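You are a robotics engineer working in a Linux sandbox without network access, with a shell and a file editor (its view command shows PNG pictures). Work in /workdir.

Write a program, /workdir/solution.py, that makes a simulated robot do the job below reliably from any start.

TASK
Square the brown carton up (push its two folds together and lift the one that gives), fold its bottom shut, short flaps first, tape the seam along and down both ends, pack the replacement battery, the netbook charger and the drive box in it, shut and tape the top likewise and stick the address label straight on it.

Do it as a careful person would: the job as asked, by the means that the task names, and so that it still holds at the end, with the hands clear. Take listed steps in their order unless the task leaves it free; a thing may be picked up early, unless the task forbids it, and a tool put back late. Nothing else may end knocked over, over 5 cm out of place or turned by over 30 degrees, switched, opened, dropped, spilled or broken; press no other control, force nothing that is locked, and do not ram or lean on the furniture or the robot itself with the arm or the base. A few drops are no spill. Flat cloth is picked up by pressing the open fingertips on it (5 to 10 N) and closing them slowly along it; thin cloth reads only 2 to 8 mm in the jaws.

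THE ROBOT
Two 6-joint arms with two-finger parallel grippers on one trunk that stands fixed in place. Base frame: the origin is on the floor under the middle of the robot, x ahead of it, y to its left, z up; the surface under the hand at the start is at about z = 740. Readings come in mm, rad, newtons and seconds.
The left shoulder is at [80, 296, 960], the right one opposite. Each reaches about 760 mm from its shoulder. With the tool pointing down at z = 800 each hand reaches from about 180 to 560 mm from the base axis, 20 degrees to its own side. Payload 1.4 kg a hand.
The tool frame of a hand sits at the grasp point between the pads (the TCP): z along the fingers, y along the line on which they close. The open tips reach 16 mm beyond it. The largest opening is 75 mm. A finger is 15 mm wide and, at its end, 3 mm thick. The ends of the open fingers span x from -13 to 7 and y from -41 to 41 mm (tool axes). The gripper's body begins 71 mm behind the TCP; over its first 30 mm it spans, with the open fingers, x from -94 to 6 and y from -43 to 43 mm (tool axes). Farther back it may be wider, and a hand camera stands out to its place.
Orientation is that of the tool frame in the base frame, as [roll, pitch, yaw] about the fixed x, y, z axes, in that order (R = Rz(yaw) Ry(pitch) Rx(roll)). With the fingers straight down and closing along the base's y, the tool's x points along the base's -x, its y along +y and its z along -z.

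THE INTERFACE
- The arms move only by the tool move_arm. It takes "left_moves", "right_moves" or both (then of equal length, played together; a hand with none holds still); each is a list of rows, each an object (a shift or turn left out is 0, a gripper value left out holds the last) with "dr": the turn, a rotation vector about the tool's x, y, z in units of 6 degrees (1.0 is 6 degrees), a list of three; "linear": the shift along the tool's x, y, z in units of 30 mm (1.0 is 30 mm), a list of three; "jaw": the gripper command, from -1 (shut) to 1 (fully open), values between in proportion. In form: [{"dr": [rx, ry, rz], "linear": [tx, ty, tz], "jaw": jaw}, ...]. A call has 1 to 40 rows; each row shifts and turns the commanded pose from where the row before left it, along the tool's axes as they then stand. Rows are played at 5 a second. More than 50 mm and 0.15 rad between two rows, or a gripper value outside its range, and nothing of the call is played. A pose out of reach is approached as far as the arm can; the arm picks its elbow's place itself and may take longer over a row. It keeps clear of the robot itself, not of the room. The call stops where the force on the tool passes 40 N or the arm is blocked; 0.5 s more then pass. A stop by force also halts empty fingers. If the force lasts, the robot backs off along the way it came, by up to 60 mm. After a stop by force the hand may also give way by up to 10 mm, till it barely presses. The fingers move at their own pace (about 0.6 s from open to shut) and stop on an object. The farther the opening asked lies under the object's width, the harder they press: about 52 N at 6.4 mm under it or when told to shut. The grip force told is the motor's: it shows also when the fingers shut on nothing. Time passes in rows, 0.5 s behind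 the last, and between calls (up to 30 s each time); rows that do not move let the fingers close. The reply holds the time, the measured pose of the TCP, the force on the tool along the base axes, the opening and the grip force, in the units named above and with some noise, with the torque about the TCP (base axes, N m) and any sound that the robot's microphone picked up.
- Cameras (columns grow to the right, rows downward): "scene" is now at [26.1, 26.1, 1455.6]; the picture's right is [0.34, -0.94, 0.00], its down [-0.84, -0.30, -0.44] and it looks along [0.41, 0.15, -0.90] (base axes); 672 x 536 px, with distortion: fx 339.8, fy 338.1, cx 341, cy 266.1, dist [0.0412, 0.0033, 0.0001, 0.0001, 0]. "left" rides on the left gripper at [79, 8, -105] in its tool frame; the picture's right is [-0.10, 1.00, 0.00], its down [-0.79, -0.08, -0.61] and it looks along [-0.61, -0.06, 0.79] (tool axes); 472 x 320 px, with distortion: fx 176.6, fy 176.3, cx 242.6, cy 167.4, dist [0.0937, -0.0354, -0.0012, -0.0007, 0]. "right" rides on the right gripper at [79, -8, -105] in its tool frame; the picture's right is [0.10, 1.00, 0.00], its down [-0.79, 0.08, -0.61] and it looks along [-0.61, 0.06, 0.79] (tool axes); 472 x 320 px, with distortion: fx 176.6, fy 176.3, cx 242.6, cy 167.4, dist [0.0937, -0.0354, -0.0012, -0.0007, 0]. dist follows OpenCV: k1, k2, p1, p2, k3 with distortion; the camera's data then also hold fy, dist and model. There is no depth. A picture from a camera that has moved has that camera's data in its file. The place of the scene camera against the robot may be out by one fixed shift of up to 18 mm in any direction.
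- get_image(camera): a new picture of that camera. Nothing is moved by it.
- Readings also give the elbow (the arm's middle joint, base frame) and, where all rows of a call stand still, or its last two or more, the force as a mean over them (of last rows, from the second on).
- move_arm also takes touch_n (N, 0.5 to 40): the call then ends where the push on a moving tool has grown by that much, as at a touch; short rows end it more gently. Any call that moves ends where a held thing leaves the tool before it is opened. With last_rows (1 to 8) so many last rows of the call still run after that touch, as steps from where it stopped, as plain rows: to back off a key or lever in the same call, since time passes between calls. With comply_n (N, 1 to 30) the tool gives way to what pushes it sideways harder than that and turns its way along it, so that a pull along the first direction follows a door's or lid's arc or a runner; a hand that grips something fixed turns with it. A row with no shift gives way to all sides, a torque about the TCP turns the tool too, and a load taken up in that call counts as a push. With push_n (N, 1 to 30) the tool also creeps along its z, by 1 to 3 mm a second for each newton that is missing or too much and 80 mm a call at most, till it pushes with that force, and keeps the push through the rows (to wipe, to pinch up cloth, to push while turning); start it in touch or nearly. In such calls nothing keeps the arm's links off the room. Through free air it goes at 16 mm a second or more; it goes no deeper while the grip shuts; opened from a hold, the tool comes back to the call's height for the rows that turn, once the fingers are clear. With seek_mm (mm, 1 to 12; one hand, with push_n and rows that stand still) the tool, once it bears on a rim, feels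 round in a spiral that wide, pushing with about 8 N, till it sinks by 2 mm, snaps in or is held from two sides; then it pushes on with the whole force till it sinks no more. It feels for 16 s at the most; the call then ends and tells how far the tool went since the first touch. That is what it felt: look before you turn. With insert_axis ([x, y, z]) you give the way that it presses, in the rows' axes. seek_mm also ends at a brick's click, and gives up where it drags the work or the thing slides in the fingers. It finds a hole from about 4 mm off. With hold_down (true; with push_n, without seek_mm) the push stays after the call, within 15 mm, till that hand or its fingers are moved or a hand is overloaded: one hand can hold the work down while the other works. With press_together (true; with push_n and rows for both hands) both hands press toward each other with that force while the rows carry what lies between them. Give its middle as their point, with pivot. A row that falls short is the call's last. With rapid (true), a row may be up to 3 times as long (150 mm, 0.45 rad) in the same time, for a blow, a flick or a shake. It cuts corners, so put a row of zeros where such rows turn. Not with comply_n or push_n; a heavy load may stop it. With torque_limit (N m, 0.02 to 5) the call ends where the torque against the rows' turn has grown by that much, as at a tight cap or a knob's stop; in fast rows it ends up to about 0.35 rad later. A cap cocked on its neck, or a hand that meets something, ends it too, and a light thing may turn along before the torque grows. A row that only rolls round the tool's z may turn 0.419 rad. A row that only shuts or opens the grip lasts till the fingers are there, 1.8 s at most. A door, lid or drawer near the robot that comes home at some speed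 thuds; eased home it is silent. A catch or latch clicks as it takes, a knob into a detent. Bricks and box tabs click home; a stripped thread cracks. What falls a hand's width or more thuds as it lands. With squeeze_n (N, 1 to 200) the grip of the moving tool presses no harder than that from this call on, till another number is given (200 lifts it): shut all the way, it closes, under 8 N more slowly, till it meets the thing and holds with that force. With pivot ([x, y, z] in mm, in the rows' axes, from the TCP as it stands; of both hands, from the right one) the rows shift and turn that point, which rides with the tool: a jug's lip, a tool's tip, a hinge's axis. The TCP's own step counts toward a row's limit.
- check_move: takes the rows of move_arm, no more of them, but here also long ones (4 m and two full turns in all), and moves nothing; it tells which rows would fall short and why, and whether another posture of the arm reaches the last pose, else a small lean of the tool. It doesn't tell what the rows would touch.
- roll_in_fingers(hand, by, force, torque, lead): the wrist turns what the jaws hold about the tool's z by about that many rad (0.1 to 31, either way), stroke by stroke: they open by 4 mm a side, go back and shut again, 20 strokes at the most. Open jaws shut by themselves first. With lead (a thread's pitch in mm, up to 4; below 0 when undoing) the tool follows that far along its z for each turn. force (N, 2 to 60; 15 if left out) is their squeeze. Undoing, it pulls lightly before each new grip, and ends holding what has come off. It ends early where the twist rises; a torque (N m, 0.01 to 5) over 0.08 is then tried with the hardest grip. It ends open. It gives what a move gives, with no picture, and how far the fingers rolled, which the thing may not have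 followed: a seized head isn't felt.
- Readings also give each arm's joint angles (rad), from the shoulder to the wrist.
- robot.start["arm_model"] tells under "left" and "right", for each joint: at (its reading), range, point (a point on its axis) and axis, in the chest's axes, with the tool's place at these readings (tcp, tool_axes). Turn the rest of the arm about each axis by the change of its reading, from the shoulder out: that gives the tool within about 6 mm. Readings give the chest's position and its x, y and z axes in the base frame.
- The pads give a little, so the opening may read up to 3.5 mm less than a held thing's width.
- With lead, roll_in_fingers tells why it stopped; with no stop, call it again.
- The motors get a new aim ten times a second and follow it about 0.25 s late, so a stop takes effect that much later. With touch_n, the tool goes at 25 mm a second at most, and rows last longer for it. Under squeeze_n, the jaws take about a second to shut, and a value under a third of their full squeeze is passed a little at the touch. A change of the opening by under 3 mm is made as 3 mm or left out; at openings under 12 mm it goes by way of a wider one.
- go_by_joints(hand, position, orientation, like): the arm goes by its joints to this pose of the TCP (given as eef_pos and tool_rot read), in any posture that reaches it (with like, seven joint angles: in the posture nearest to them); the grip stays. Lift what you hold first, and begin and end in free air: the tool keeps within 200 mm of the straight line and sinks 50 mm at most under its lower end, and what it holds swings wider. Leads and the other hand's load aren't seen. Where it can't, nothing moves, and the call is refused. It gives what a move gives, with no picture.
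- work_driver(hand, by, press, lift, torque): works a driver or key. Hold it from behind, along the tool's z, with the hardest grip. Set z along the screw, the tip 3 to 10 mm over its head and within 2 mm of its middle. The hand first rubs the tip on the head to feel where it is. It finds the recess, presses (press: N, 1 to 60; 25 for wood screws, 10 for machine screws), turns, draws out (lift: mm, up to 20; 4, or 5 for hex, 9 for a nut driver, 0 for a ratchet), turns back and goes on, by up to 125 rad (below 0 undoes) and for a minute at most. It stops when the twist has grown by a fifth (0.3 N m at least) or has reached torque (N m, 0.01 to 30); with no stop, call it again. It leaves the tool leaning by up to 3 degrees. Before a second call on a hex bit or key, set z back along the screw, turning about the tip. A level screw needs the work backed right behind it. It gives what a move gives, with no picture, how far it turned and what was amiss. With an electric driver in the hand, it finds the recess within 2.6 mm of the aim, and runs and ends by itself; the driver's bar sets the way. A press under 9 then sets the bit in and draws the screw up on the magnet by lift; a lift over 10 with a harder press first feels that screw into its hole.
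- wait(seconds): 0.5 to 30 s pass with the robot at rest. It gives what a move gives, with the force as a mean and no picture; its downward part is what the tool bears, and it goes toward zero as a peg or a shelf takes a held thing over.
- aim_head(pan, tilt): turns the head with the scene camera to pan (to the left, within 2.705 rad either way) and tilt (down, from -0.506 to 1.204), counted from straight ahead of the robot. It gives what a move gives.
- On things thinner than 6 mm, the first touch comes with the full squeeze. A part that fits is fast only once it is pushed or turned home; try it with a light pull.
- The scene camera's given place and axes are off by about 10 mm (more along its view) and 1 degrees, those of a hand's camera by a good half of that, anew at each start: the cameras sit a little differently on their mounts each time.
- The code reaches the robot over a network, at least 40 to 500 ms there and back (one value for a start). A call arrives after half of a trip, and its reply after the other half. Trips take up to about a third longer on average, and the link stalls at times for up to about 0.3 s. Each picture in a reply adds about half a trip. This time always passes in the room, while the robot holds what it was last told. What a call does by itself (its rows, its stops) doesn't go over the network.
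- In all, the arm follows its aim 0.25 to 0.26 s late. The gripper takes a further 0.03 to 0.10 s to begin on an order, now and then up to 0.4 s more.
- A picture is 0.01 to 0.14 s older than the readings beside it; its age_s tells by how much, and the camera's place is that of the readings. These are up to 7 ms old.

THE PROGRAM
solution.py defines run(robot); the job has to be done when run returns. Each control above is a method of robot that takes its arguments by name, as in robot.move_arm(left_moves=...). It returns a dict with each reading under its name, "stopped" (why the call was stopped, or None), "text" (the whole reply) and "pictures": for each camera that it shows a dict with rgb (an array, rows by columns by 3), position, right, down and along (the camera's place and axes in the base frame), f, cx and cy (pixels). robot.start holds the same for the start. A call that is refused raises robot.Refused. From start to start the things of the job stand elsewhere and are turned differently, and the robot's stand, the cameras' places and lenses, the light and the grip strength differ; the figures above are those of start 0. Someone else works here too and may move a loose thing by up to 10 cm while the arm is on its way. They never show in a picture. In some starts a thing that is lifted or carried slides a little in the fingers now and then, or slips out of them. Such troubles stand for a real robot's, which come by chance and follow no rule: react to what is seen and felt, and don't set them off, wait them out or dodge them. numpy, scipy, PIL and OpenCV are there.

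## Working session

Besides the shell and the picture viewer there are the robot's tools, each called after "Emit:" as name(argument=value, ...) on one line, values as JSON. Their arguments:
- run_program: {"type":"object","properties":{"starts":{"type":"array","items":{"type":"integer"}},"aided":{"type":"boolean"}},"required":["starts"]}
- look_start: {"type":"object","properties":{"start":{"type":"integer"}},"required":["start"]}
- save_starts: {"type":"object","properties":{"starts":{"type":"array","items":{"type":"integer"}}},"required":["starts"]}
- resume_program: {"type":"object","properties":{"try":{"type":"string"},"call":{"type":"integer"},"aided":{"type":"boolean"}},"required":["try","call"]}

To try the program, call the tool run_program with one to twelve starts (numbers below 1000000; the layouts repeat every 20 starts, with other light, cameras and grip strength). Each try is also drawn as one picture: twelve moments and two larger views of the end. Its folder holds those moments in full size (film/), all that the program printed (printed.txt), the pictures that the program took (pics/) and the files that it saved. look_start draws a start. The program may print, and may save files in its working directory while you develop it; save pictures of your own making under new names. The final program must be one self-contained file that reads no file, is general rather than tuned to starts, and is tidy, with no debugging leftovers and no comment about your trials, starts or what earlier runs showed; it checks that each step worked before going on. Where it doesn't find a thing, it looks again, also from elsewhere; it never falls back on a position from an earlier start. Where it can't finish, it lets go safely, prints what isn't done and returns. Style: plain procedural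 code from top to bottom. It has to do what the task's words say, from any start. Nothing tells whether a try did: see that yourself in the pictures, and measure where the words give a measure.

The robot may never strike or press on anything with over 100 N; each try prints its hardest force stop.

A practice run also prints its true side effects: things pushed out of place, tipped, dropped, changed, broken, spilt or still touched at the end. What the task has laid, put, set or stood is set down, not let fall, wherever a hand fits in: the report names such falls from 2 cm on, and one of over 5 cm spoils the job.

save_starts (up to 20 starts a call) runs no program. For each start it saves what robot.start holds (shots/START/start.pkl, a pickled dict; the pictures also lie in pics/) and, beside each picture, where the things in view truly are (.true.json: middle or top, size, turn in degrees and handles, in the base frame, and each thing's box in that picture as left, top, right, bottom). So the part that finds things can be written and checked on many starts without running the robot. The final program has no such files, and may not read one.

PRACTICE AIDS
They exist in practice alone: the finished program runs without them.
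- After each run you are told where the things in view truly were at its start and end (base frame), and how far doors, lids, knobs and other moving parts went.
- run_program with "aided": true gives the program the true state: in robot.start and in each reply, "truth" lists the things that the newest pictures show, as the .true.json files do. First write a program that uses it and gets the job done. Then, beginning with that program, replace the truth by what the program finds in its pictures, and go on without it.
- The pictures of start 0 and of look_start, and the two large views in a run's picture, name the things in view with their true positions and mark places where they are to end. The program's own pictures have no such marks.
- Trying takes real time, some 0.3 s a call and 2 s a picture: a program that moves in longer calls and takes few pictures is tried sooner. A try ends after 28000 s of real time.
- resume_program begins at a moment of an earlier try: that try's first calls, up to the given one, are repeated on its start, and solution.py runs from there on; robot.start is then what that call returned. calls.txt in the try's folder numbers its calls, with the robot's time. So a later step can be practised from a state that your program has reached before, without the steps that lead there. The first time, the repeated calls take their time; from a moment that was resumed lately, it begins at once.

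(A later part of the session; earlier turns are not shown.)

```bash
cd /workdir && cat src/kin.py src/motion.py src/room.py
```

```text
from types import SimpleNamespace

import numpy as np
import cv2
from scipy.spatial.transform import Rotation as Rot

X, Y, Z = np.eye(3)
SIDES = ("left", "right")
JOINT_LO = np.array([-2.583, -1.536, 0.035, -1.536, 0.035, -2.059])
JOINT_HI = np.array([3.019, 2.059, 3.054, 1.536, 3.107, 2.059])


def vec(*a):
    return np.array(a, float)


def unit(v):
    return np.asarray(v, float) / np.linalg.norm(v)


def turn(axis, deg):
    return Rot.from_rotvec(unit(axis) * np.radians(deg)).as_matrix()


def rotvec(R):
    return Rot.from_matrix(R).as_rotvec()


def tool_axes(z, x):
    """Tool orientation with the fingers along z and the camera side as near to x as can be."""
    z = unit(z)
    x = unit(np.asarray(x, float) - z * np.dot(x, z))
    return np.column_stack([x, np.cross(z, x), z])


def _ry(a):
    c, s = np.cos(a), np.sin(a)
    return np.array([[c, 0, s], [0, 1, 0], [-s, 0, c]])


def _rz(a):
    c, s = np.cos(a), np.sin(a)
    return np.array([[c, -s, 0], [s, c, 0], [0, 0, 1]])


def _rx(a):
    c, s = np.cos(a), np.sin(a)
    return np.array([[1, 0, 0], [0, c, -s], [0, s, c]])


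TOOL0 = np.array([[0., 0, 1], [0, 1, 0], [-1, 0, 0]])


def forward(side, q):
    """TCP pose, and a point and the axis of each of the six joints."""
    s = 1 if side == "left" else -1
    p, R = vec(60, 300 * s, 960), _rz(-s * q[0])
    pts, axes = [p], [-s * Z]
    for step, a in ((vec(20, 0, 0), q[1]), (vec(0, 0, 264), q[2] - np.pi / 2), (vec(245, 0, 60), q[3])):
        p = p + R @ step
        R = R @ _ry(a)
        pts.append(p)
        axes.append(R[:, 1])
    p = p + R @ vec(74, 0, 0)
    pts += [p, p]
    axes.append(s * R[:, 2])
    R = R @ _rz(s * (q[4] - np.pi / 2))
    axes.append(-s * R[:, 0])
    R = R @ _rx(-s * q[5])
    return p + R @ vec(166.3, 0, -44), R @ TOOL0, np.array(pts), np.array(axes)


def wrap(a):
    return (a + np.pi) % (2 * np.pi) - np.pi


def inverse(side, p, R):
    """Joint angles for a TCP pose and their least distance from a limit in rad (negative: out of reach)."""
    s = 1 if side == "left" else -1
    w = p - R @ vec(44, 0, 166.3) - vec(60, 300 * s, 960)
    yaw = np.arctan2(w[1], w[0])
    H = _rz(-yaw) @ R @ TOOL0.T
    pitch = np.arctan2(-H[2, 0], H[0, 0])
    swing = np.arcsin(np.clip(H[1, 0], -1, 1))
    K = (_ry(pitch) @ _rz(swing)).T @ H
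    roll = np.arctan2(K[2, 1], K[1, 1])
    r = np.hypot(w[0], w[1]) - 20 - 74 * np.cos(pitch)
    h = w[2] + 74 * np.sin(pitch)
    a, b, d = 264.0, np.hypot(245, 60), np.hypot(r, h)
    cos_elbow = (d * d - a * a - b * b) / (2 * a * b)
    bend = np.arccos(np.clip(cos_elbow, -1, 1))
    q2 = np.arctan2(r, h) - np.arctan2(b * np.sin(bend), a + b * np.cos(bend))
    q3 = bend + np.arctan2(60, 245)
    q = vec(-s * yaw, q2, q3, wrap(pitch - q2 - q3 + np.pi / 2), np.pi / 2 + s * swing, -s * roll)
    margin = min(np.min(q - JOINT_LO), np.min(JOINT_HI - q), (a + b - d) / 100)
    return q, margin

# ---------------------------------------------------------------- moving the soft arms

STICTION = np.radians([0.35, 1.15, 0.95, 1.2, 0.95, 0.9])    # how far a joint's aim must lead it
LAG = vec(0, 0, 0, 1.1, 1.1, 1.1)                            # the wrist trails by this many rows
STIFFNESS = vec(80, 80, 80, 10, 10, 10)                      # N m / rad
FLEX = np.radians([0, 0.03, 0, 0.8, 0.8, 0.8])               # rad / N m, not seen by the readings

TIP = vec(-3, 0, 16)                                         # between the fingertips, in the tool's axes

bot = SimpleNamespace(robot=None, reply=None, arms={})


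class Trouble(Exception):
    """A step of the job did not work."""


def call(name, **args):
    reply = getattr(bot.robot, name)(**args)
    take_readings(reply)
    return reply


def take_readings(reply):
    if "left_eef_pos" not in reply:
        return
    bot.reply = reply
    for arm in bot.arms.values():
        p = np.array(reply[arm.side + "_eef_pos"])
        R = Rot.from_euler("xyz", reply[arm.side + "_tool_rot"]).as_matrix()
        told = np.array(reply[arm.side + "_joint angles"])[[0, 1, 3, 4, 5, 6]]
        solved = inverse(arm.side, p, R)[0]
        arm.q = (told + solved) / 2 if np.abs(told - solved).max() < 0.006 else told
        arm.width = reply[arm.side + "_gripper_width"]
        arm.force = np.array(reply[arm.side + "_ft_force"])


def connect(robot):
    bot.robot = robot
    bot.arms = {side: SimpleNamespace(side=side, bias=np.zeros(6), drive=np.zeros(6), cal=np.zeros(15),
                                      load=None, holds=(), push=np.zeros(3), point=TIP, jaw=75.0) for side in SIDES}
    take_readings(robot.start)
    for arm in bot.arms.values():
        arm.aim = forward(arm.side, arm.q)[:2]
        arm.goal = pose_of(arm)
    return bot.arms["left"], bot.arms["right"]


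def joint_torques(arm, q, force, at):
    """Torques that a force at a tool point puts on the joints."""
    p, R, pts, axes = forward(arm.side, q)
    return (np.cross(p + R @ at - pts, force) * axes).sum(1) / 1000


def outer_torques(arm, q, push):
    """Torques on the joints from what the hand carries and from what it pushes on."""
    torques = joint_torques(arm, q, -push, arm.point) if push.any() else np.zeros(6)
    return torques + joint_torques(arm, q, -Z * arm.load[0], arm.load[1]) if arm.load else torques


def flex(arm, q, push=None):
    own_weight = joint_torques(arm, q, -Z * 9.0, vec(-38, 0, -110))
    return FLEX * (own_weight + outer_torques(arm, q, arm.push if push is None else push))


def true_pose(side, q, cal):
    p, R = forward(side, q + cal[:6])[:2]
    return p + cal[6:9], R


def pose_of(arm):
    """Where the hand truly is."""
    return true_pose(arm.side, arm.q + flex(arm, arm.q), arm.cal)


def joints_for(arm, p, R, push=None):
    """The readings at which the hand truly has this pose, and their distance from the limits."""
    q, margin = inverse(arm.side, p - arm.cal[6:9], R)
    q = q - arm.cal[:6] - flex(arm, q, push)
    return q, min(margin + 0.1, np.min(q - JOINT_LO), np.min(JOINT_HI - q)) if margin > 0 else margin


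def extra_aim(arm, q, push):
    """How far the aim must lie off the joints to bear the load and to push with a force."""
    return -outer_torques(arm, q, push) / STIFFNESS


def aims_for(arm, path, push):
    """Aim poses, one for each pose of the path, that make up for friction, lag and load."""
    pushes = [arm.push + (push - arm.push) * min(1, (i + 1) / min(4, len(path))) for i in range(len(path))]
    qs = np.array([joints_for(arm, p, R, force)[0] for (p, R), force in zip(path, pushes)])
    drive, last, aims = arm.drive.copy(), arm.q, []
    speed = np.diff(np.vstack([qs[:1], qs, qs[-1:]]), axis=0)
    for i, q in enumerate(qs):
        moving = np.abs(q - last) > 0.0017
        drive = np.where(moving, np.clip(drive + np.sign(q - last), -1, 1), drive)
        drive = np.where(~moving & (np.abs(drive) < 1) & (drive != arm.drive), np.sign(drive - arm.drive), drive)
        last = np.where(moving, q, last)
        q = q + arm.bias + drive * STICTION + LAG * (speed[i] + speed[i + 1]) / 2 + extra_aim(arm, q, pushes[i])
        q = np.clip(q, JOINT_LO + 0.012, JOINT_HI - 0.012)
        q[2] = max(q[2], 0.36)
        aims.append((forward(arm.side, q)[:2], drive))
    return aims


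def row_count(a, b):
    return int(max(1, np.ceil(np.linalg.norm(b[0] - a[0]) / 48), np.ceil(np.linalg.norm(rotvec(a[1].T @ b[1])) / 0.145)))


def blend(a, b, u):
    return a[0] + (b[0] - a[0]) * u, a[1] @ Rot.from_rotvec(rotvec(a[1].T @ b[1]) * u).as_matrix()


def row_between(a, b, jaw):
    return {"linear": (a[1].T @ (b[0] - a[0]) / 30).tolist(),
            "dr": (np.degrees(rotvec(a[1].T @ b[1])) / 6).tolist(), "jaw": float(np.clip(jaw / 37.5 - 1, -1, 1))}


def follow(*moves, learn=True, rest=1, ramp=None, **options):
    """Move hands along paths of true poses, a pose a row. Each move is (arm, path) or (arm, path, push)."""
    n = max(len(m[1]) for m in moves) + rest
    arms = [m[0] for m in moves]
    before = [arm.q for arm in arms]
    plans = []
    for arm, path, *push in moves:
        push = np.array(push[0], float) if push else arm.push
        plans.append(aims_for(arm, list(path) + [path[-1]] * (n - len(path)), push))
        arm.goal, arm.push = path[-1], push
    steps = [[(arm.aim, arm.drive) for arm in arms]]
    for i in range(n):
        last = steps[-1]
        parts = max(row_count(a[0], plan[i][0]) for a, plan in zip(last, plans))
        for k in range(1, parts + 1):
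            steps.append([(blend(a[0], plan[i][0], k / parts), plan[i][1]) for a, plan in zip(last, plans)])
    stopped = None
    for first in range(0, len(steps) - 1, 40):
        part = steps[first:first + 41]
        jaws = [[arm.jaw if ramp is None else np.interp(first + i, [-1, len(steps) - 2 - rest], [ramp, arm.jaw])
                 for i in range(40)] for arm in arms]
        rows = {arm.side + "_moves": [row_between(a[k][0], b[k][0], jaw) for a, b, jaw in zip(part, part[1:], jaws[k])]
                for k, arm in enumerate(arms)}
        reply = call("move_arm", **rows, **options)
        for k, arm in enumerate(arms):
            arm.aim, arm.drive = part[-1][k]
        stopped = reply["stopped"] or next((reply[key] for key in reply if "out of reach" in key), None)
        if stopped:
            for arm in arms:
                arm.aim, arm.drive = forward(arm.side, arm.q)[:2], np.zeros(6)
                arm.goal, arm.bias, arm.push = pose_of(arm), np.zeros(6), np.zeros(3)
            return stopped
    if learn:
        for arm, q0 in zip(arms, before):
            lead = inverse(arm.side, *arm.aim)[0] - arm.q - extra_aim(arm, arm.q, arm.push)
            slid = (arm.q - q0) * arm.drive > 0.002
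            arm.bias = np.where(slid, lead - arm.drive * STICTION, np.clip(arm.bias, lead - STICTION, lead + STICTION))
            arm.bias = np.where(~slid & ((joints_for(arm, *arm.goal)[0] - arm.q) * arm.drive > 0.002),
                                lead - arm.drive * STICTION, arm.bias)
    return None


def eased(n):
    u = np.arange(1, n + 1) / n
    return u * u * (3 - 2 * u) * 0.6 + u * 0.4


def line(a, b, step=20.0):
    """Poses from a to b, about step mm (or step / 300 rad) apart."""
    size = max(np.linalg.norm(b[0] - a[0]), 300 * np.linalg.norm(rotvec(a[1].T @ b[1])))
    return [blend(a, b, u) for u in eased(int(np.ceil(size / step)) + 1)]


def swing(arm, a, b, step=0.07):
    """Poses from a to b with the joints turning evenly."""
    qa, qb = (inverse(arm.side, p - arm.cal[6:9], R)[0] for p, R in (a, b))
    size = max(np.abs(qb - qa).max(), np.linalg.norm(b[0] - a[0]) / 350)
    poses = [forward(arm.side, qa + (qb - qa) * u)[:2] for u in eased(int(np.ceil(size / step)) + 1)]
    return [(p + arm.cal[6:9], R) for p, R in poses]


def miss(arm):
    p, R = pose_of(arm)
    return np.linalg.norm(p - arm.goal[0]) + 60 * np.linalg.norm(rotvec(R.T @ arm.goal[1]))


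def settle(*arms, within=2.0):
    """Correct free hands until they are at their goals."""
    for _ in range(4):
        off = [arm for arm in arms if miss(arm) > within]
        if not off:
            break
        follow(*[(arm, [arm.goal]) for arm in off], rest=2)


def go(arm, p, R=None, step=20.0, push=None, **options):
    path = line(arm.goal, (np.array(p, float), arm.goal[1] if R is None else R), step)
    return follow((arm, path) if push is None else (arm, path, push), **options)


def set_jaw(arm, width, **options):
    arm.jaw = width
    return call("move_arm", **{arm.side + "_moves": [row_between(arm.aim, arm.aim, width)] * 2}, **options)


def felt(arm):
    """The force with which the hand pushes at its working point, from how far its joints lag their aims."""
    lead = inverse(arm.side, *arm.aim)[0] - arm.q - arm.bias - extra_aim(arm, arm.q, np.zeros(3))
    lead = lead - arm.drive * STICTION
    per_newton = np.column_stack([joint_torques(arm, arm.q, e, arm.point) for e in np.eye(3)]) / STIFFNESS[:, None]
    return np.linalg.lstsq(per_newton, lead, rcond=None)[0]

# ---------------------------------------------------------------- keeping clear of things

TABLE = 740.0
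HAND = np.array([(-12, 22, -86, 26), (-12, -22, -86, 26), (-72, 22, -86, 26), (-72, -22, -86, 26), (-44, 0, -125, 36),
                 (20, 0, -128, 10), (48, 0, -124, 10), (86, 0, -114, 21)], float)     # balls: tool x, y, z, radius
FINGER = np.array([(-3, 2, 10, 6), (-5, 3, -3, 8), (-10, 5, -20, 12), (-16, 8, -38, 16), (-10, 14, -58, 17),
                   (-40, 10, -60, 15)], float)
CHEST = (vec(0, 0, 700), np.eye(3), vec(160, 425, 200))
NECK = (vec(0, 0, 1200), np.eye(3), vec(45, 45, 300))
room = {}       # name: list of boxes, each (middle, axes, half sizes)


def carried(p, R, balls):
    return np.c_[p + balls[:, :3] @ R.T, balls[:, 3]]


def body(arm, q, jaw=None):
    """Balls that cover the fingers (the first twelve), the hand, the arm and what the hand holds."""
    p, R, pts, axes = forward(arm.side, q + arm.cal[:6])
    finger = FINGER + vec(0, (arm.jaw if jaw is None else jaw) / 2, 0, 0)
    hand = carried(p, R, np.vstack([finger, finger * vec(1, -1, 1, 1), HAND]))
    along = turn(axes[2], np.degrees(np.arctan2(60, 245))) @ unit(pts[3] - pts[2])
    motor = pts[4] + 50 * axes[4] * (1 if arm.side == "left" else -1)
    links = [(*pts[4], 40), (*motor, 36), (*pts[2], 55)]
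    links += [(*(pts[3] - along * d), 42) for d in range(0, 251, 50)]
    links += [(*(pts[2] + (pts[1] - pts[2]) * u), 45) for u in (0.25, 0.5)]
    balls = np.vstack([hand, links] + ([carried(p, R, arm.holds)] if len(arm.holds) else []))
    balls[:, :3] += arm.cal[6:9]
    return balls


def box_gap(balls, box):
    d = np.abs((balls[:, :3] - box[0]) @ box[1]) - box[2]
    return np.linalg.norm(np.maximum(d, 0), axis=1) + np.minimum(d.max(1), 0) - balls[:, 3]


def ball_gap(a, b):
    return (np.linalg.norm(a[:, None, :3] - b[None, :, :3], axis=2) - a[:, None, 3] - b[None, :, 3]).min(1)


def other(arm):
    return bot.arms["right" if arm.side == "left" else "left"]


def gaps(balls, partner=None, skip=()):
    """Each ball's distance from the table, the things on it, the trunk and the other arm."""
    gap = np.minimum(box_gap(balls, CHEST), box_gap(balls, NECK))
    if "table" not in skip:
        gap = np.minimum(gap, balls[:, 2] - balls[:, 3] - TABLE)
    for name, boxes in room.items():
        if name not in skip:
            for box in boxes:
                gap = np.minimum(gap, box_gap(balls, box))
    if partner is not None:
        gap = np.minimum(gap, ball_gap(balls, partner) - 25)
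    return gap


def ease_of(arm, pose, touching=(), partner=None, jaw=None):
    """How comfortable a pose is: the least of its clearance in mm and its joints' room in degrees.

    The fingers and what they hold may be at the things named in touching."""
    q, margin = joints_for(arm, *pose)
    if margin < 0:
        return np.degrees(margin) - 50
    balls = body(arm, q, jaw)
    partner = body(other(arm), other(arm).q) if partner is None else partner
    gap = gaps(balls, partner)
    if touching:
        near = np.r_[0:12, len(balls) - len(arm.holds):len(balls)]
        gap[near] = gaps(balls[near], partner, touching)
    return min(gap.min(), np.degrees(margin) * 1.5)


def joint_steps(vias, step):
    """Joint angles along straight legs from via to via, about step rad apart."""
    qs = []
    for a, b in zip(vias, vias[1:]):
        size = np.abs((b - a) * vec(1.5, 1.5, 1.2, 1, 1, 0.7)).max()
        qs += [a + (b - a) * u for u in eased(int(np.ceil(size / step)) + 1)]
    return qs


def route(arm, goal, want=30.0):
    """Joint angles along a way to the goal angles that keeps clear, or None."""
    start = joints_for(arm, *arm.goal)[0]
    partner = body(other(arm), other(arm).q)
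    ends = [gaps(body(arm, q), partner) for q in (start, goal)]

    def lack(a, b):
        worst = 0.0
        for q in joint_steps([a, b], 0.09):
            allowed = [np.minimum(gap - 3 + 25 * np.abs(q - end).max(), want) for gap, end in zip(ends, (start, goal))]
            worst = max(worst, (np.minimum(*allowed) - gaps(body(arm, q), partner)).max())
            if worst > best[0]:
                break
        return worst

    best = (1e9, None)
    chance = np.random.default_rng(0)
    up = vec(0, -0.3, -0.1, 0.1, 0, 0)
    for trial in range(300):
        if trial == 0:
            vias = []
        elif trial < 8:
            vias = [(start + goal) / 2 + up * trial / 2] if trial % 2 else [start + up * trial / 3, goal + up * trial / 3]
        else:
            spread = min(0.15 + trial / 300, 0.7)
            vias = [start + (goal - start) * u + up * chance.uniform(0, 2) + chance.normal(0, spread, 6)
                    for u in ((0.5,), (0.15, 0.85))[trial % 2]]
        vias = [start] + [np.clip(q, np.maximum(JOINT_LO + 0.1, vec(-9, -9, 0.45, -9, -9, -9)), JOINT_HI - 0.1)
                          for q in vias] + [goal]
        worst = 0.0
        for a, b in zip(vias, vias[1:]):
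            if worst < best[0]:
                worst = max(worst, lack(a, b))
        if worst < best[0]:
            best = (worst, vias)
        if best[0] <= trial / 12 or (trial > 200 and best[0] < want - 8):
            break
    return joint_steps(best[1], 0.085) if best[0] < want - 8 else None


def travel(arm, pose, **options):
    """Take a hand through free air to a pose."""
    goal, margin = joints_for(arm, *pose)
    qs = route(arm, goal) if margin > 0 else None
    if qs is None:
        raise Trouble("the %s arm finds no free way" % arm.side)
    stopped = follow((arm, [true_pose(arm.side, q + flex(arm, q), arm.cal) for q in qs], np.zeros(3)), **options)
    if stopped:
        raise Trouble("the %s arm was stopped on its way: %s" % (arm.side, stopped))


def park(arm):
    q = vec(-0.95, 0.0, 1.25, 1.2, np.pi / 2, 0)
    travel(arm, true_pose(arm.side, q, arm.cal))
```

```bash
cd /workdir && cat src/debug.py mk.sh last.sh dry.py exp/sq2.py exp/fork.py exp/turn.py exp/flap.py
```

```text
import pickle
np.set_printoptions(precision=1,suppress=True,linewidth=170)
DBG=SimpleNamespace(T={},n=0,seen=set())
_call=call
def call(name,**args):
    r=_call(name,**args); DBG.n+=1
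    for t in r.get('truth') or []: DBG.T[t['name']]=t
    for k in r:
        if k not in DBG.seen and k not in bot.robot.start and 'allow a turn' not in k and 'mean' not in k and k not in('taken','stops so far') and 'stopped in' not in k: print(f'  [{DBG.n}] {k}: {str(r[k])[:230]}')
    if r.get('stopped'): print(f'  [{DBG.n}] STOP',r['stopped'][:200])
    return r
def snap(cam,tag):
    r=call('get_image',camera=cam); p=r['pictures'][cam]
    cv2.imwrite(tag+'.png',p['rgb'][:,:,::-1])
    pickle.dump(dict(p=p,truth=r.get('truth'),arms={h:dict(vars(a)) for h,a in bot.arms.items()}),open(tag+'.pkl','wb'))
    return p
def show(arm,tag=''):
    p,R=pose_of(arm)
    print(f'#{DBG.n} {tag} {arm.side[0]} p',p,'err',p-arm.goal[0],np.degrees(rotvec(R@arm.goal[1].T)),'F',arm.force,'w',arm.width,'bias',np.degrees(arm.bias))
def carton(tag=''):
    T=DBG.T; c=T['brown carton']
    print(f'#{DBG.n} {tag} carton',c['centre'],c['yaw'],c['tilt'],angles())
def angles(): return ' '.join('%s:%d'%(''.join(w[0] for w in n.split()[2:]),t['now']) for n,t in sorted(DBG.T.items()) if 'now' in t and abs(t['now'])>2.5 and not n.endswith(('back wall','right wall')))
DOWN=tool_axes(-Z,-X)
CAL={3:{'left':np.r_[np.radians([0.3,-0.8,0.8,-2.0,0.7,0.3]),-5,3,4,4,2,-1,np.radians([-.1,.2,-.3])],'right':np.r_[np.radians([0.7,-0.3,0.2,0.5,2.0,0.2]),2,0,-4,1,8,9,np.radians([.8,-.6,.2])]}}
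CAL[14]={'left':np.r_[np.radians([-.3,-.5,1.3,3.7,.4,-1.1]),19,-2,0,-1,6,2,np.radians([-.3,.1,1.1])],'right':np.r_[np.radians([-.4,.1,1.2,.1,-.1,-1.1]),3,1,3,-12,0,-2,np.radians([.2,-.1,-1.1])]}
def begin(robot,s=3):
    L,R=connect(robot)
    for t in robot.start.get('truth') or []: DBG.T[t['name']]=t
    for a in (L,R):
        a.cal=CAL[s][a.side]; a.goal=pose_of(a)
    return L,R
def cam_pose(h,cam,target,rollrange=range(-180,180,10),lift=0.25,floor=820):
    sg=1 if h=='left' else -1
    al=unit(vec(-0.61,-0.06*sg,0.79)); dn=unit(vec(-0.79,-0.08*sg,-0.61))
    C=tool_axes(al-lift*dn,dn); best=None
    for a in rollrange:
        d=unit(target-cam)
        W=turn(d,a)@tool_axes(d,Z+0.01*X); R=W@C.T; p=cam-R@vec(79,8*sg,-105)
        m=inverse(h,p,R)[1]
        low=min((p+R@vec(*v))[2] for v in ((0,41,16),(0,-41,16),(-94,43,-71),(-94,-43,-71),(100,0,-105),(-44,80,-100),(-44,-80,-100)))
        sc=min(m,0.3)+min(low-floor,0)/100-abs(a)*1e-4
        if best is None or sc>best[0]: best=(sc,p,R,m,low,a)
    return best
def brief(arm,tag=''):
    p,R=pose_of(arm)
    print(f'   {tag} {arm.side[0]} p',p,'err',p-arm.goal[0],np.degrees(rotvec(R@arm.goal[1].T)),'F',arm.force)
import os,copy
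def checkpoint(name,**extra):
    pickle.dump(dict(arms={h:dict(vars(a)) for h,a in bot.arms.items()},T=DBG.T,n=DBG.n,extra=extra,room=room),open(f'ck_{name}.pkl','wb'))
    print(f'== checkpoint {name} call {DBG.n}')
def restore(robot,path):
    L,R=connect(robot); d=pickle.load(open('/workdir/runs/'+path+'.pkl','rb'))
    for a in (L,R): vars(a).update(d["arms"][a.side])
    room.update(d.get("room",{}))
    DBG.T=d['T']; DBG.n=d['n']; take_readings(robot.start)
    return L,R,d['extra']
def frame():
    c=DBG.T['brown carton']; a=np.radians(c['yaw'])
    u=vec(np.cos(a),np.sin(a),0)   # from left fold to right fold
    return np.array(c['centre'])*vec(1,1,0),u,np.cross(Z,u)
def ang(): return DBG.T['brown carton left wall']['now']
def tip(p,R,at=(-3,0,16)): return (p-R@vec(*at),R)
def look(arm,cam,target,tag,**k):
    sc,p,R,m,low,a=cam_pose(arm.side,np.array(cam,float),np.array(target,float),**k)
    if m<0.03 or sc<-0.1: print('bad view',tag,round(m,2),round(low)); return
    follow((arm,swing(arm,arm.goal,(p,R)))); call('wait',seconds=0.6); snap(arm.side,tag)
def gunframe():
    g=DBG.T['red tape gun']; return np.array(g['centre']),turn(Z,g['yaw'])
def truth_room():
    for n,t in DBG.T.items():
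        if 'size' in t and 'centre' in t and 'brown' not in n:
            room[n]=[(np.array(t['centre']),turn(Z,t['yaw']),np.array(t['size'])/2)]
    room.setdefault('carton leaflet',[(vec(809,120,873),turn(Z,-90),vec(210,97,133))])
def view_pose(arm,cam,target,lift=0.3):
    sg=1 if arm.side=='left' else -1
    al=unit(vec(-0.61,-0.06*sg,0.79)); dn=unit(vec(-0.79,-0.08*sg,-0.61)); C=tool_axes(al-lift*dn,dn); d=unit(target-cam); best=None
    for a in range(-180,180,15):
        R=turn(d,a)@tool_axes(d,Z+0.01*X)@C.T; pose=(cam-R@vec(79,8*sg,-105),R); e=ease_of(arm,pose)
        if best is None or e>best[0]: best=(e,pose)
    return best
def look(arm,cam,target,tag,**k):
    e,pose=view_pose(arm,np.array(cam,float),np.array(target,float),**k)
    if e<8: print('bad view',tag,round(e)); return
    travel(arm,pose); call('wait',seconds=0.6); snap(arm.side,tag)
#!/bin/bash
cat src/kin.py src/motion.py src/room.py src/debug.py "$@" > solution.py
#!/bin/bash
ls -d runs/* | tail -1
"""dry-run solution.py without the simulator: arms go exactly to their goals; reports joint margins / gaps per follow"""
import sys,pickle,glob,numpy as np
G={'__name__':'x'}; exec(open('solution.py').read(),G)
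bot,DBG=G['bot'],G['DBG']
def mk(side): return G['SimpleNamespace'](side=side,bias=np.zeros(6),drive=np.zeros(6),cal=np.zeros(15),load=None,holds=(),push=np.zeros(3),point=G['TIP'],jaw=75.)
def call(name,**a): DBG.n+=1; return {'stopped':None}
def follow(*moves,**k):
    DBG.n+=1; n=max(len(m[1]) for m in moves); wm,wg,wa=99,99,99
    for i in range(n):
        for arm,path,*push in moves:
            arm.goal=path[min(i,len(path)-1)]; arm.q,m=G['joints_for'](arm,*arm.goal); wm=min(wm,np.degrees(m)); arm.aim=arm.goal
        B=[G['body'](a,a.q) for a in bot.arms.values()]
        wa=min(wa,G['ball_gap'](*B).min()); wg=min(wg,*[min(G['box_gap'](b,G['CHEST']).min(),G['box_gap'](b,G['NECK']).min()) for b in B])
    if wm<6 or wg<10 or wa<30: print(f'   !! call {DBG.n} {[m[0].side[0] for m in moves]} margin {wm:.0f} trunk {wg:.0f} arms {wa:.0f}',np.degrees(moves[0][0].q).round() if wm<6 else '')
def restore(robot,path):
    d=pickle.load(open('/workdir/runs/'+path+'.pkl','rb')); bot.arms={s:mk(s) for s in G['SIDES']}
    for s,a in bot.arms.items(): vars(a).update(d['arms'][s])
    G['room'].update(d.get('room',{})); DBG.T=d['T']; DBG.n=d['n']
    return bot.arms['left'],bot.arms['right'],d['extra']
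nop=lambda *a,**k:None
G.update(felt=lambda a:a.push+1e-3,call=call,follow=follow,restore=restore,snap=nop,checkpoint=nop,brief=nop,cshow=nop,carton=nop,settle=nop,show=nop)
_cf=G.get('cframe')
G['cframe']=lambda:(DBG.plan[0].copy(),DBG.plan[1],np.cross(G['Z'],DBG.plan[1])) if hasattr(DBG,'plan') else _cf()
DBG.dry=1; G['run'](None)
def tz(a): return (pose_of(a)[0]+pose_of(a)[1]@vec(-3,0,16))[2]
def square(L,R):
    call('aim_head',pan=0,tilt=1.0); call('get_image',camera='scene'); truth_room()
    for a in (L,R): park(a)
    call('get_image',camera='scene'); truth_room()
    L.jaw,R.jaw=0,50
    c,u,w=frame(); D=tool_axes(-Z,-w)
    RL=turn(w,-30)@D; edge=vec(-3,25*np.sign(u@D[:,1]),16); R.point=edge
    def right(p,tilt=18): T=turn(w,tilt)@D; return p-T@edge,T
    def left(p): return p-RL@TIP,RL
    def both(pl,pr,step=8,fl=0*Z,fr=0*Z,hold=0,**k):
        return follow((L,line(L.goal,left(pl),step)+[left(pl)]*hold,fl),(R,line(R.goal,right(pr),step)+[right(pr)]*hold,fr),**k)
    pl=c-u*113+Z*741; pr=c+u*250+Z*741
    travel(L,left(pl+Z*25-u*6)); travel(R,right(pr+Z*25+u*6)); settle(L,R)
    both(pl-Z*9-u*6,pr-Z*9+u*6,5,learn=False,rest=2)
    zl,zr=tz(L),(pose_of(R)[0]+pose_of(R)[1]@edge)[2]
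    pl=pl+Z*(zl-741+1.5); pr=pr+Z*(zr-741+8)
    both(pl-u*7+Z*3,pr+u*7+Z*3,3,learn=False); 
    both(pl-u*6,pr+u*6,3,learn=False); settle(R,L,within=1.0)
    both(pl,pr,3,u*6,-u*6,3,learn=False); print('heights',zl,zr,tz(L)-zl,(pose_of(R)[0]+pose_of(R)[1]@edge)[2]-zr)
    both(pl,pr,3,u*20,-u*20,3,learn=False)
    for h in (10,20): both(pl,pr+Z*h,3,u*21,-u*21,3,learn=False); carton('lift'); brief(R)
    if ang()<5: raise Trouble('flat')
    A=c+u*110+Z*(zr+2); F=c-u*110+Z*(zr+2)
    def arc(th):
        h=A+140*(u*np.cos(np.radians(th))+Z*np.sin(np.radians(th)))
        return right(h+u*np.interp(th,[0,90],[0,3])-Z*np.interp(th,[20,90],[0,4]),np.interp(th,[20,90],[18,3])), unit(F-h)
    last=10
    for th,f in ((15,14),(25,8),(45,6),(70,5),(90,5),(100,6)):
        path=[arc(t)[0] for t in np.arange(last+2.5,th+.1,2.5)]; last=th
        d=arc(th)[1]
        if th>80: d=unit(d-Z*(0.6 if th==90 else 2))
        follow((L,[L.goal]*len(path),u*f*(-d@u)),(R,path,d*f),learn=False); carton('th%d'%th); brief(R)
    go(L,L.goal[0]-u*25+Z*40,push=0*Z,learn=False); go(L,L.goal[0]-u*90+Z*90); carton('left away'); 
    for th in (115,138):
        path=[arc(t)[0] for t in np.arange(last+2.5,th+.1,2.5)]; last=th
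        follow((R,path,-Z*5),learn=False); carton('th%d'%th); brief(R)
    call('wait',seconds=3)
    follow((R,[arc(t)[0] for t in np.arange(135,92,-2.5)],-Z*1),learn=False); carton('back')
    go(R,R.goal[0]+u*15+Z*40,push=0*Z,learn=False); R.point=TIP; carton('off')
def fork_turn(arm,c,u,c1,u1,psi=50,rest_z=856):
    """lying carton, flaps toward -w; stand it up with these flaps on top"""
    w=np.cross(Z,u); H=c-w*45; H[2]=884.5
    room['carton']=[(c,np.column_stack([u,w,Z]),vec(113,116,73))]
    yaw=np.degrees(np.arctan2(np.cross(u,u1)[2],u@u1)); w1=np.cross(Z,u1)
    def tool(u,psi,al,ro): return turn(u,-psi)@tool_axes(np.cross(Z,u)*np.cos(np.radians(al))+u*np.sin(np.radians(al)),u*ro)
    def ab(u,psi): w=np.cross(Z,u); return turn(u,-psi)@w,turn(u,-psi)@Z
    a,b=ab(u,psi); p1=H-w*14+Z*4-16*a-37.5*b
    H1=c1+w1*71.5; H1[2]=rest_z+45; a1,b1=ab(u1,85); p3=H1-a1*46
    best=(-99,)
    for al in range(-30,31,10):
        for ro in (1,-1):
            e=min(ease_of(arm,P,touching=('carton',),jaw=j) for P,j in (((p1,tool(u,psi,al,ro)),75),((p1-a*50,tool(u,psi,al,ro)),75),((p3+Z*40,tool(u1,85,al,ro)),0)))-abs(al)/4
            if e>best[0]: best=(e,al,ro)
    print(best); al,ro=best[1:]; T=tool(u,psi,al,ro); T1=tool(u1,85,al,ro); arm.jaw=75
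    travel(arm,(p1-a*55,T)); settle(arm); go(arm,p1,step=8); settle(arm); cshow('fork'); snap(arm.side,'f0')
    arm.jaw=0; follow((arm,line(arm.goal,(p1+b*36+Z*15,T),7)),ramp=75,learn=False,squeeze_n=25); cshow('closed'); print(arm.width); snap(arm.side,'f1')
    go(arm,arm.goal[0]+Z*50,step=10); cshow('up')
    go(arm,p3+Z*40,T1,step=12); cshow('hang'); print(arm.width); snap('scene','f2')
    go(arm,p3,step=6); cshow('down'); brief(arm)
    set_jaw(arm,30); cshow('open'); go(arm,p3-T1[:,2]*70,step=10); cshow('free')
def cpose():
    T=DBG.T; f=np.array(T['brown carton']['centre']); 
    b=T['brown carton back wall']; n=-unit(b['axis']); v=f-np.array(b['centre']); v=unit(v-n*(v@n))
    return (f+np.array(b['centre']))/2, np.column_stack([np.cross(v,n),v,n])
def cshow(tag=''):
    c,C=cpose(); print(f'#{DBG.n} {tag} c',c,'u',(C[:,0]*100).round(),'n',(C[:,2]*100).round(),angles())
def wall_grip(inward,d,gam,cam):
    z=inward*np.cos(np.radians(gam))+d*np.sin(np.radians(gam))
    return tool_axes(z,cam*(inward*np.sin(np.radians(gam))-d*np.cos(np.radians(gam))))
NOBODY=np.array([[0,0,-999,1.]])
def turn_over(L,R,c0,u,total,c1,u1=None,force=6,lift=900):
    yaw=0 if u1 is None else np.degrees(np.arctan2(np.cross(u,u1)[2],u@u1))
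    stations=[(c0,np.eye(3))]+[(np.r_[(c0+(c1-c0)*k)[:2],lift],turn(Z,yaw*k)@turn(u,total*k)) for k in np.linspace(0,1,5)]+[(c1,turn(Z,yaw)@turn(u,total))]
    G={}
    for arm,inward in ((L,u),(R,-u)):
        best=(-99,)
        for gam in (20,30,40):
            for cam in (1,-1):
                for de in range(0,360,10):
                    T0=wall_grip(inward,turn(u,de)@-Z,gam,cam); e=99
                    if cam<0 and gam>30: continue
                    for c,M in stations:
                        T=M@T0; e=min(e,ease_of(arm,(c-M@inward*113-T@TIP,T),partner=NOBODY,jaw=55,touching=('table',)))
                        if e<best[0]: break
                    if e>best[0]: best=(e,T0,gam,cam,de)
        print(arm.side,round(best[0]),best[2:]); G[arm.side]=(inward,best[1]); arm.jaw=55
    def at(arm,c,M,off=0):
        inward,T0=G[arm.side]; T=M@T0
        return c-M@inward*(113+off)-T@vec(-3,0,16),T
    I=np.eye(3); room['carton']=[(c0,np.column_stack([u,np.cross(Z,u),Z]),vec(113,116,c0[2]-740))]
    for a in (L,R): travel(a,at(a,c0,I,30))
    settle(L,R); cshow('pre')
    follow(*[(a,line(a.goal,at(a,c0,I,4),6)) for a in (L,R)])
    follow(*[(a,[at(a,c0,I,3)]*5,G[a.side][0]*force) for a in (L,R)],learn=False); cshow('held'); brief(L); brief(R)
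    for i,(s0,s1) in enumerate(zip(stations,stations[1:])):
        follow(*[(a,[at(a,c,M,3) for c,M in line(s0,s1,14)],s1[1]@G[a.side][0]*force) for a in (L,R)],learn=False); cshow('st%d'%i)
    brief(L); brief(R)
    c,M=stations[-1]
    follow(*[(a,[at(a,c-Z*4,M,3)]*3) for a in (L,R)],learn=False); cshow('down')
    follow(*[(a,[at(a,c,M,3)]*3+line(at(a,c,M,3),at(a,c,M,35),8),0*Z) for a in (L,R)],learn=False); cshow('free')
def cframe():
    call('get_image',camera='scene'); T=DBG.T; c,C=cpose(); a=np.radians(T['brown carton']['yaw']); u=vec(np.cos(a),np.sin(a),0)
    return c,u*np.sign(-u[1]),np.cross(Z,u*np.sign(-u[1]))
def arc_point(hinge,inward,th,r): return hinge+r*(Z*np.cos(np.radians(th))+inward*np.sin(np.radians(th)))
def best_tool(a,tips,zs,xs,touching=('carton',),partner=None,jaw=None,at=TIP):
    best=(-999,)
    for cost,z in zs:
        for x in xs:
            T=tool_axes(z,x); e=99
            for p in tips:
                e=min(e,ease_of(a,(p-T@at,T),touching=touching,partner=partner,jaw=jaw))
                if min(e,25)-cost<best[0]: break
            if min(e,25)-cost>best[0]: best=(min(e,25)-cost,T,e,z,x)
    print('  tool',a.side,round(best[2]),best[3],best[4]); return best[1]
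```

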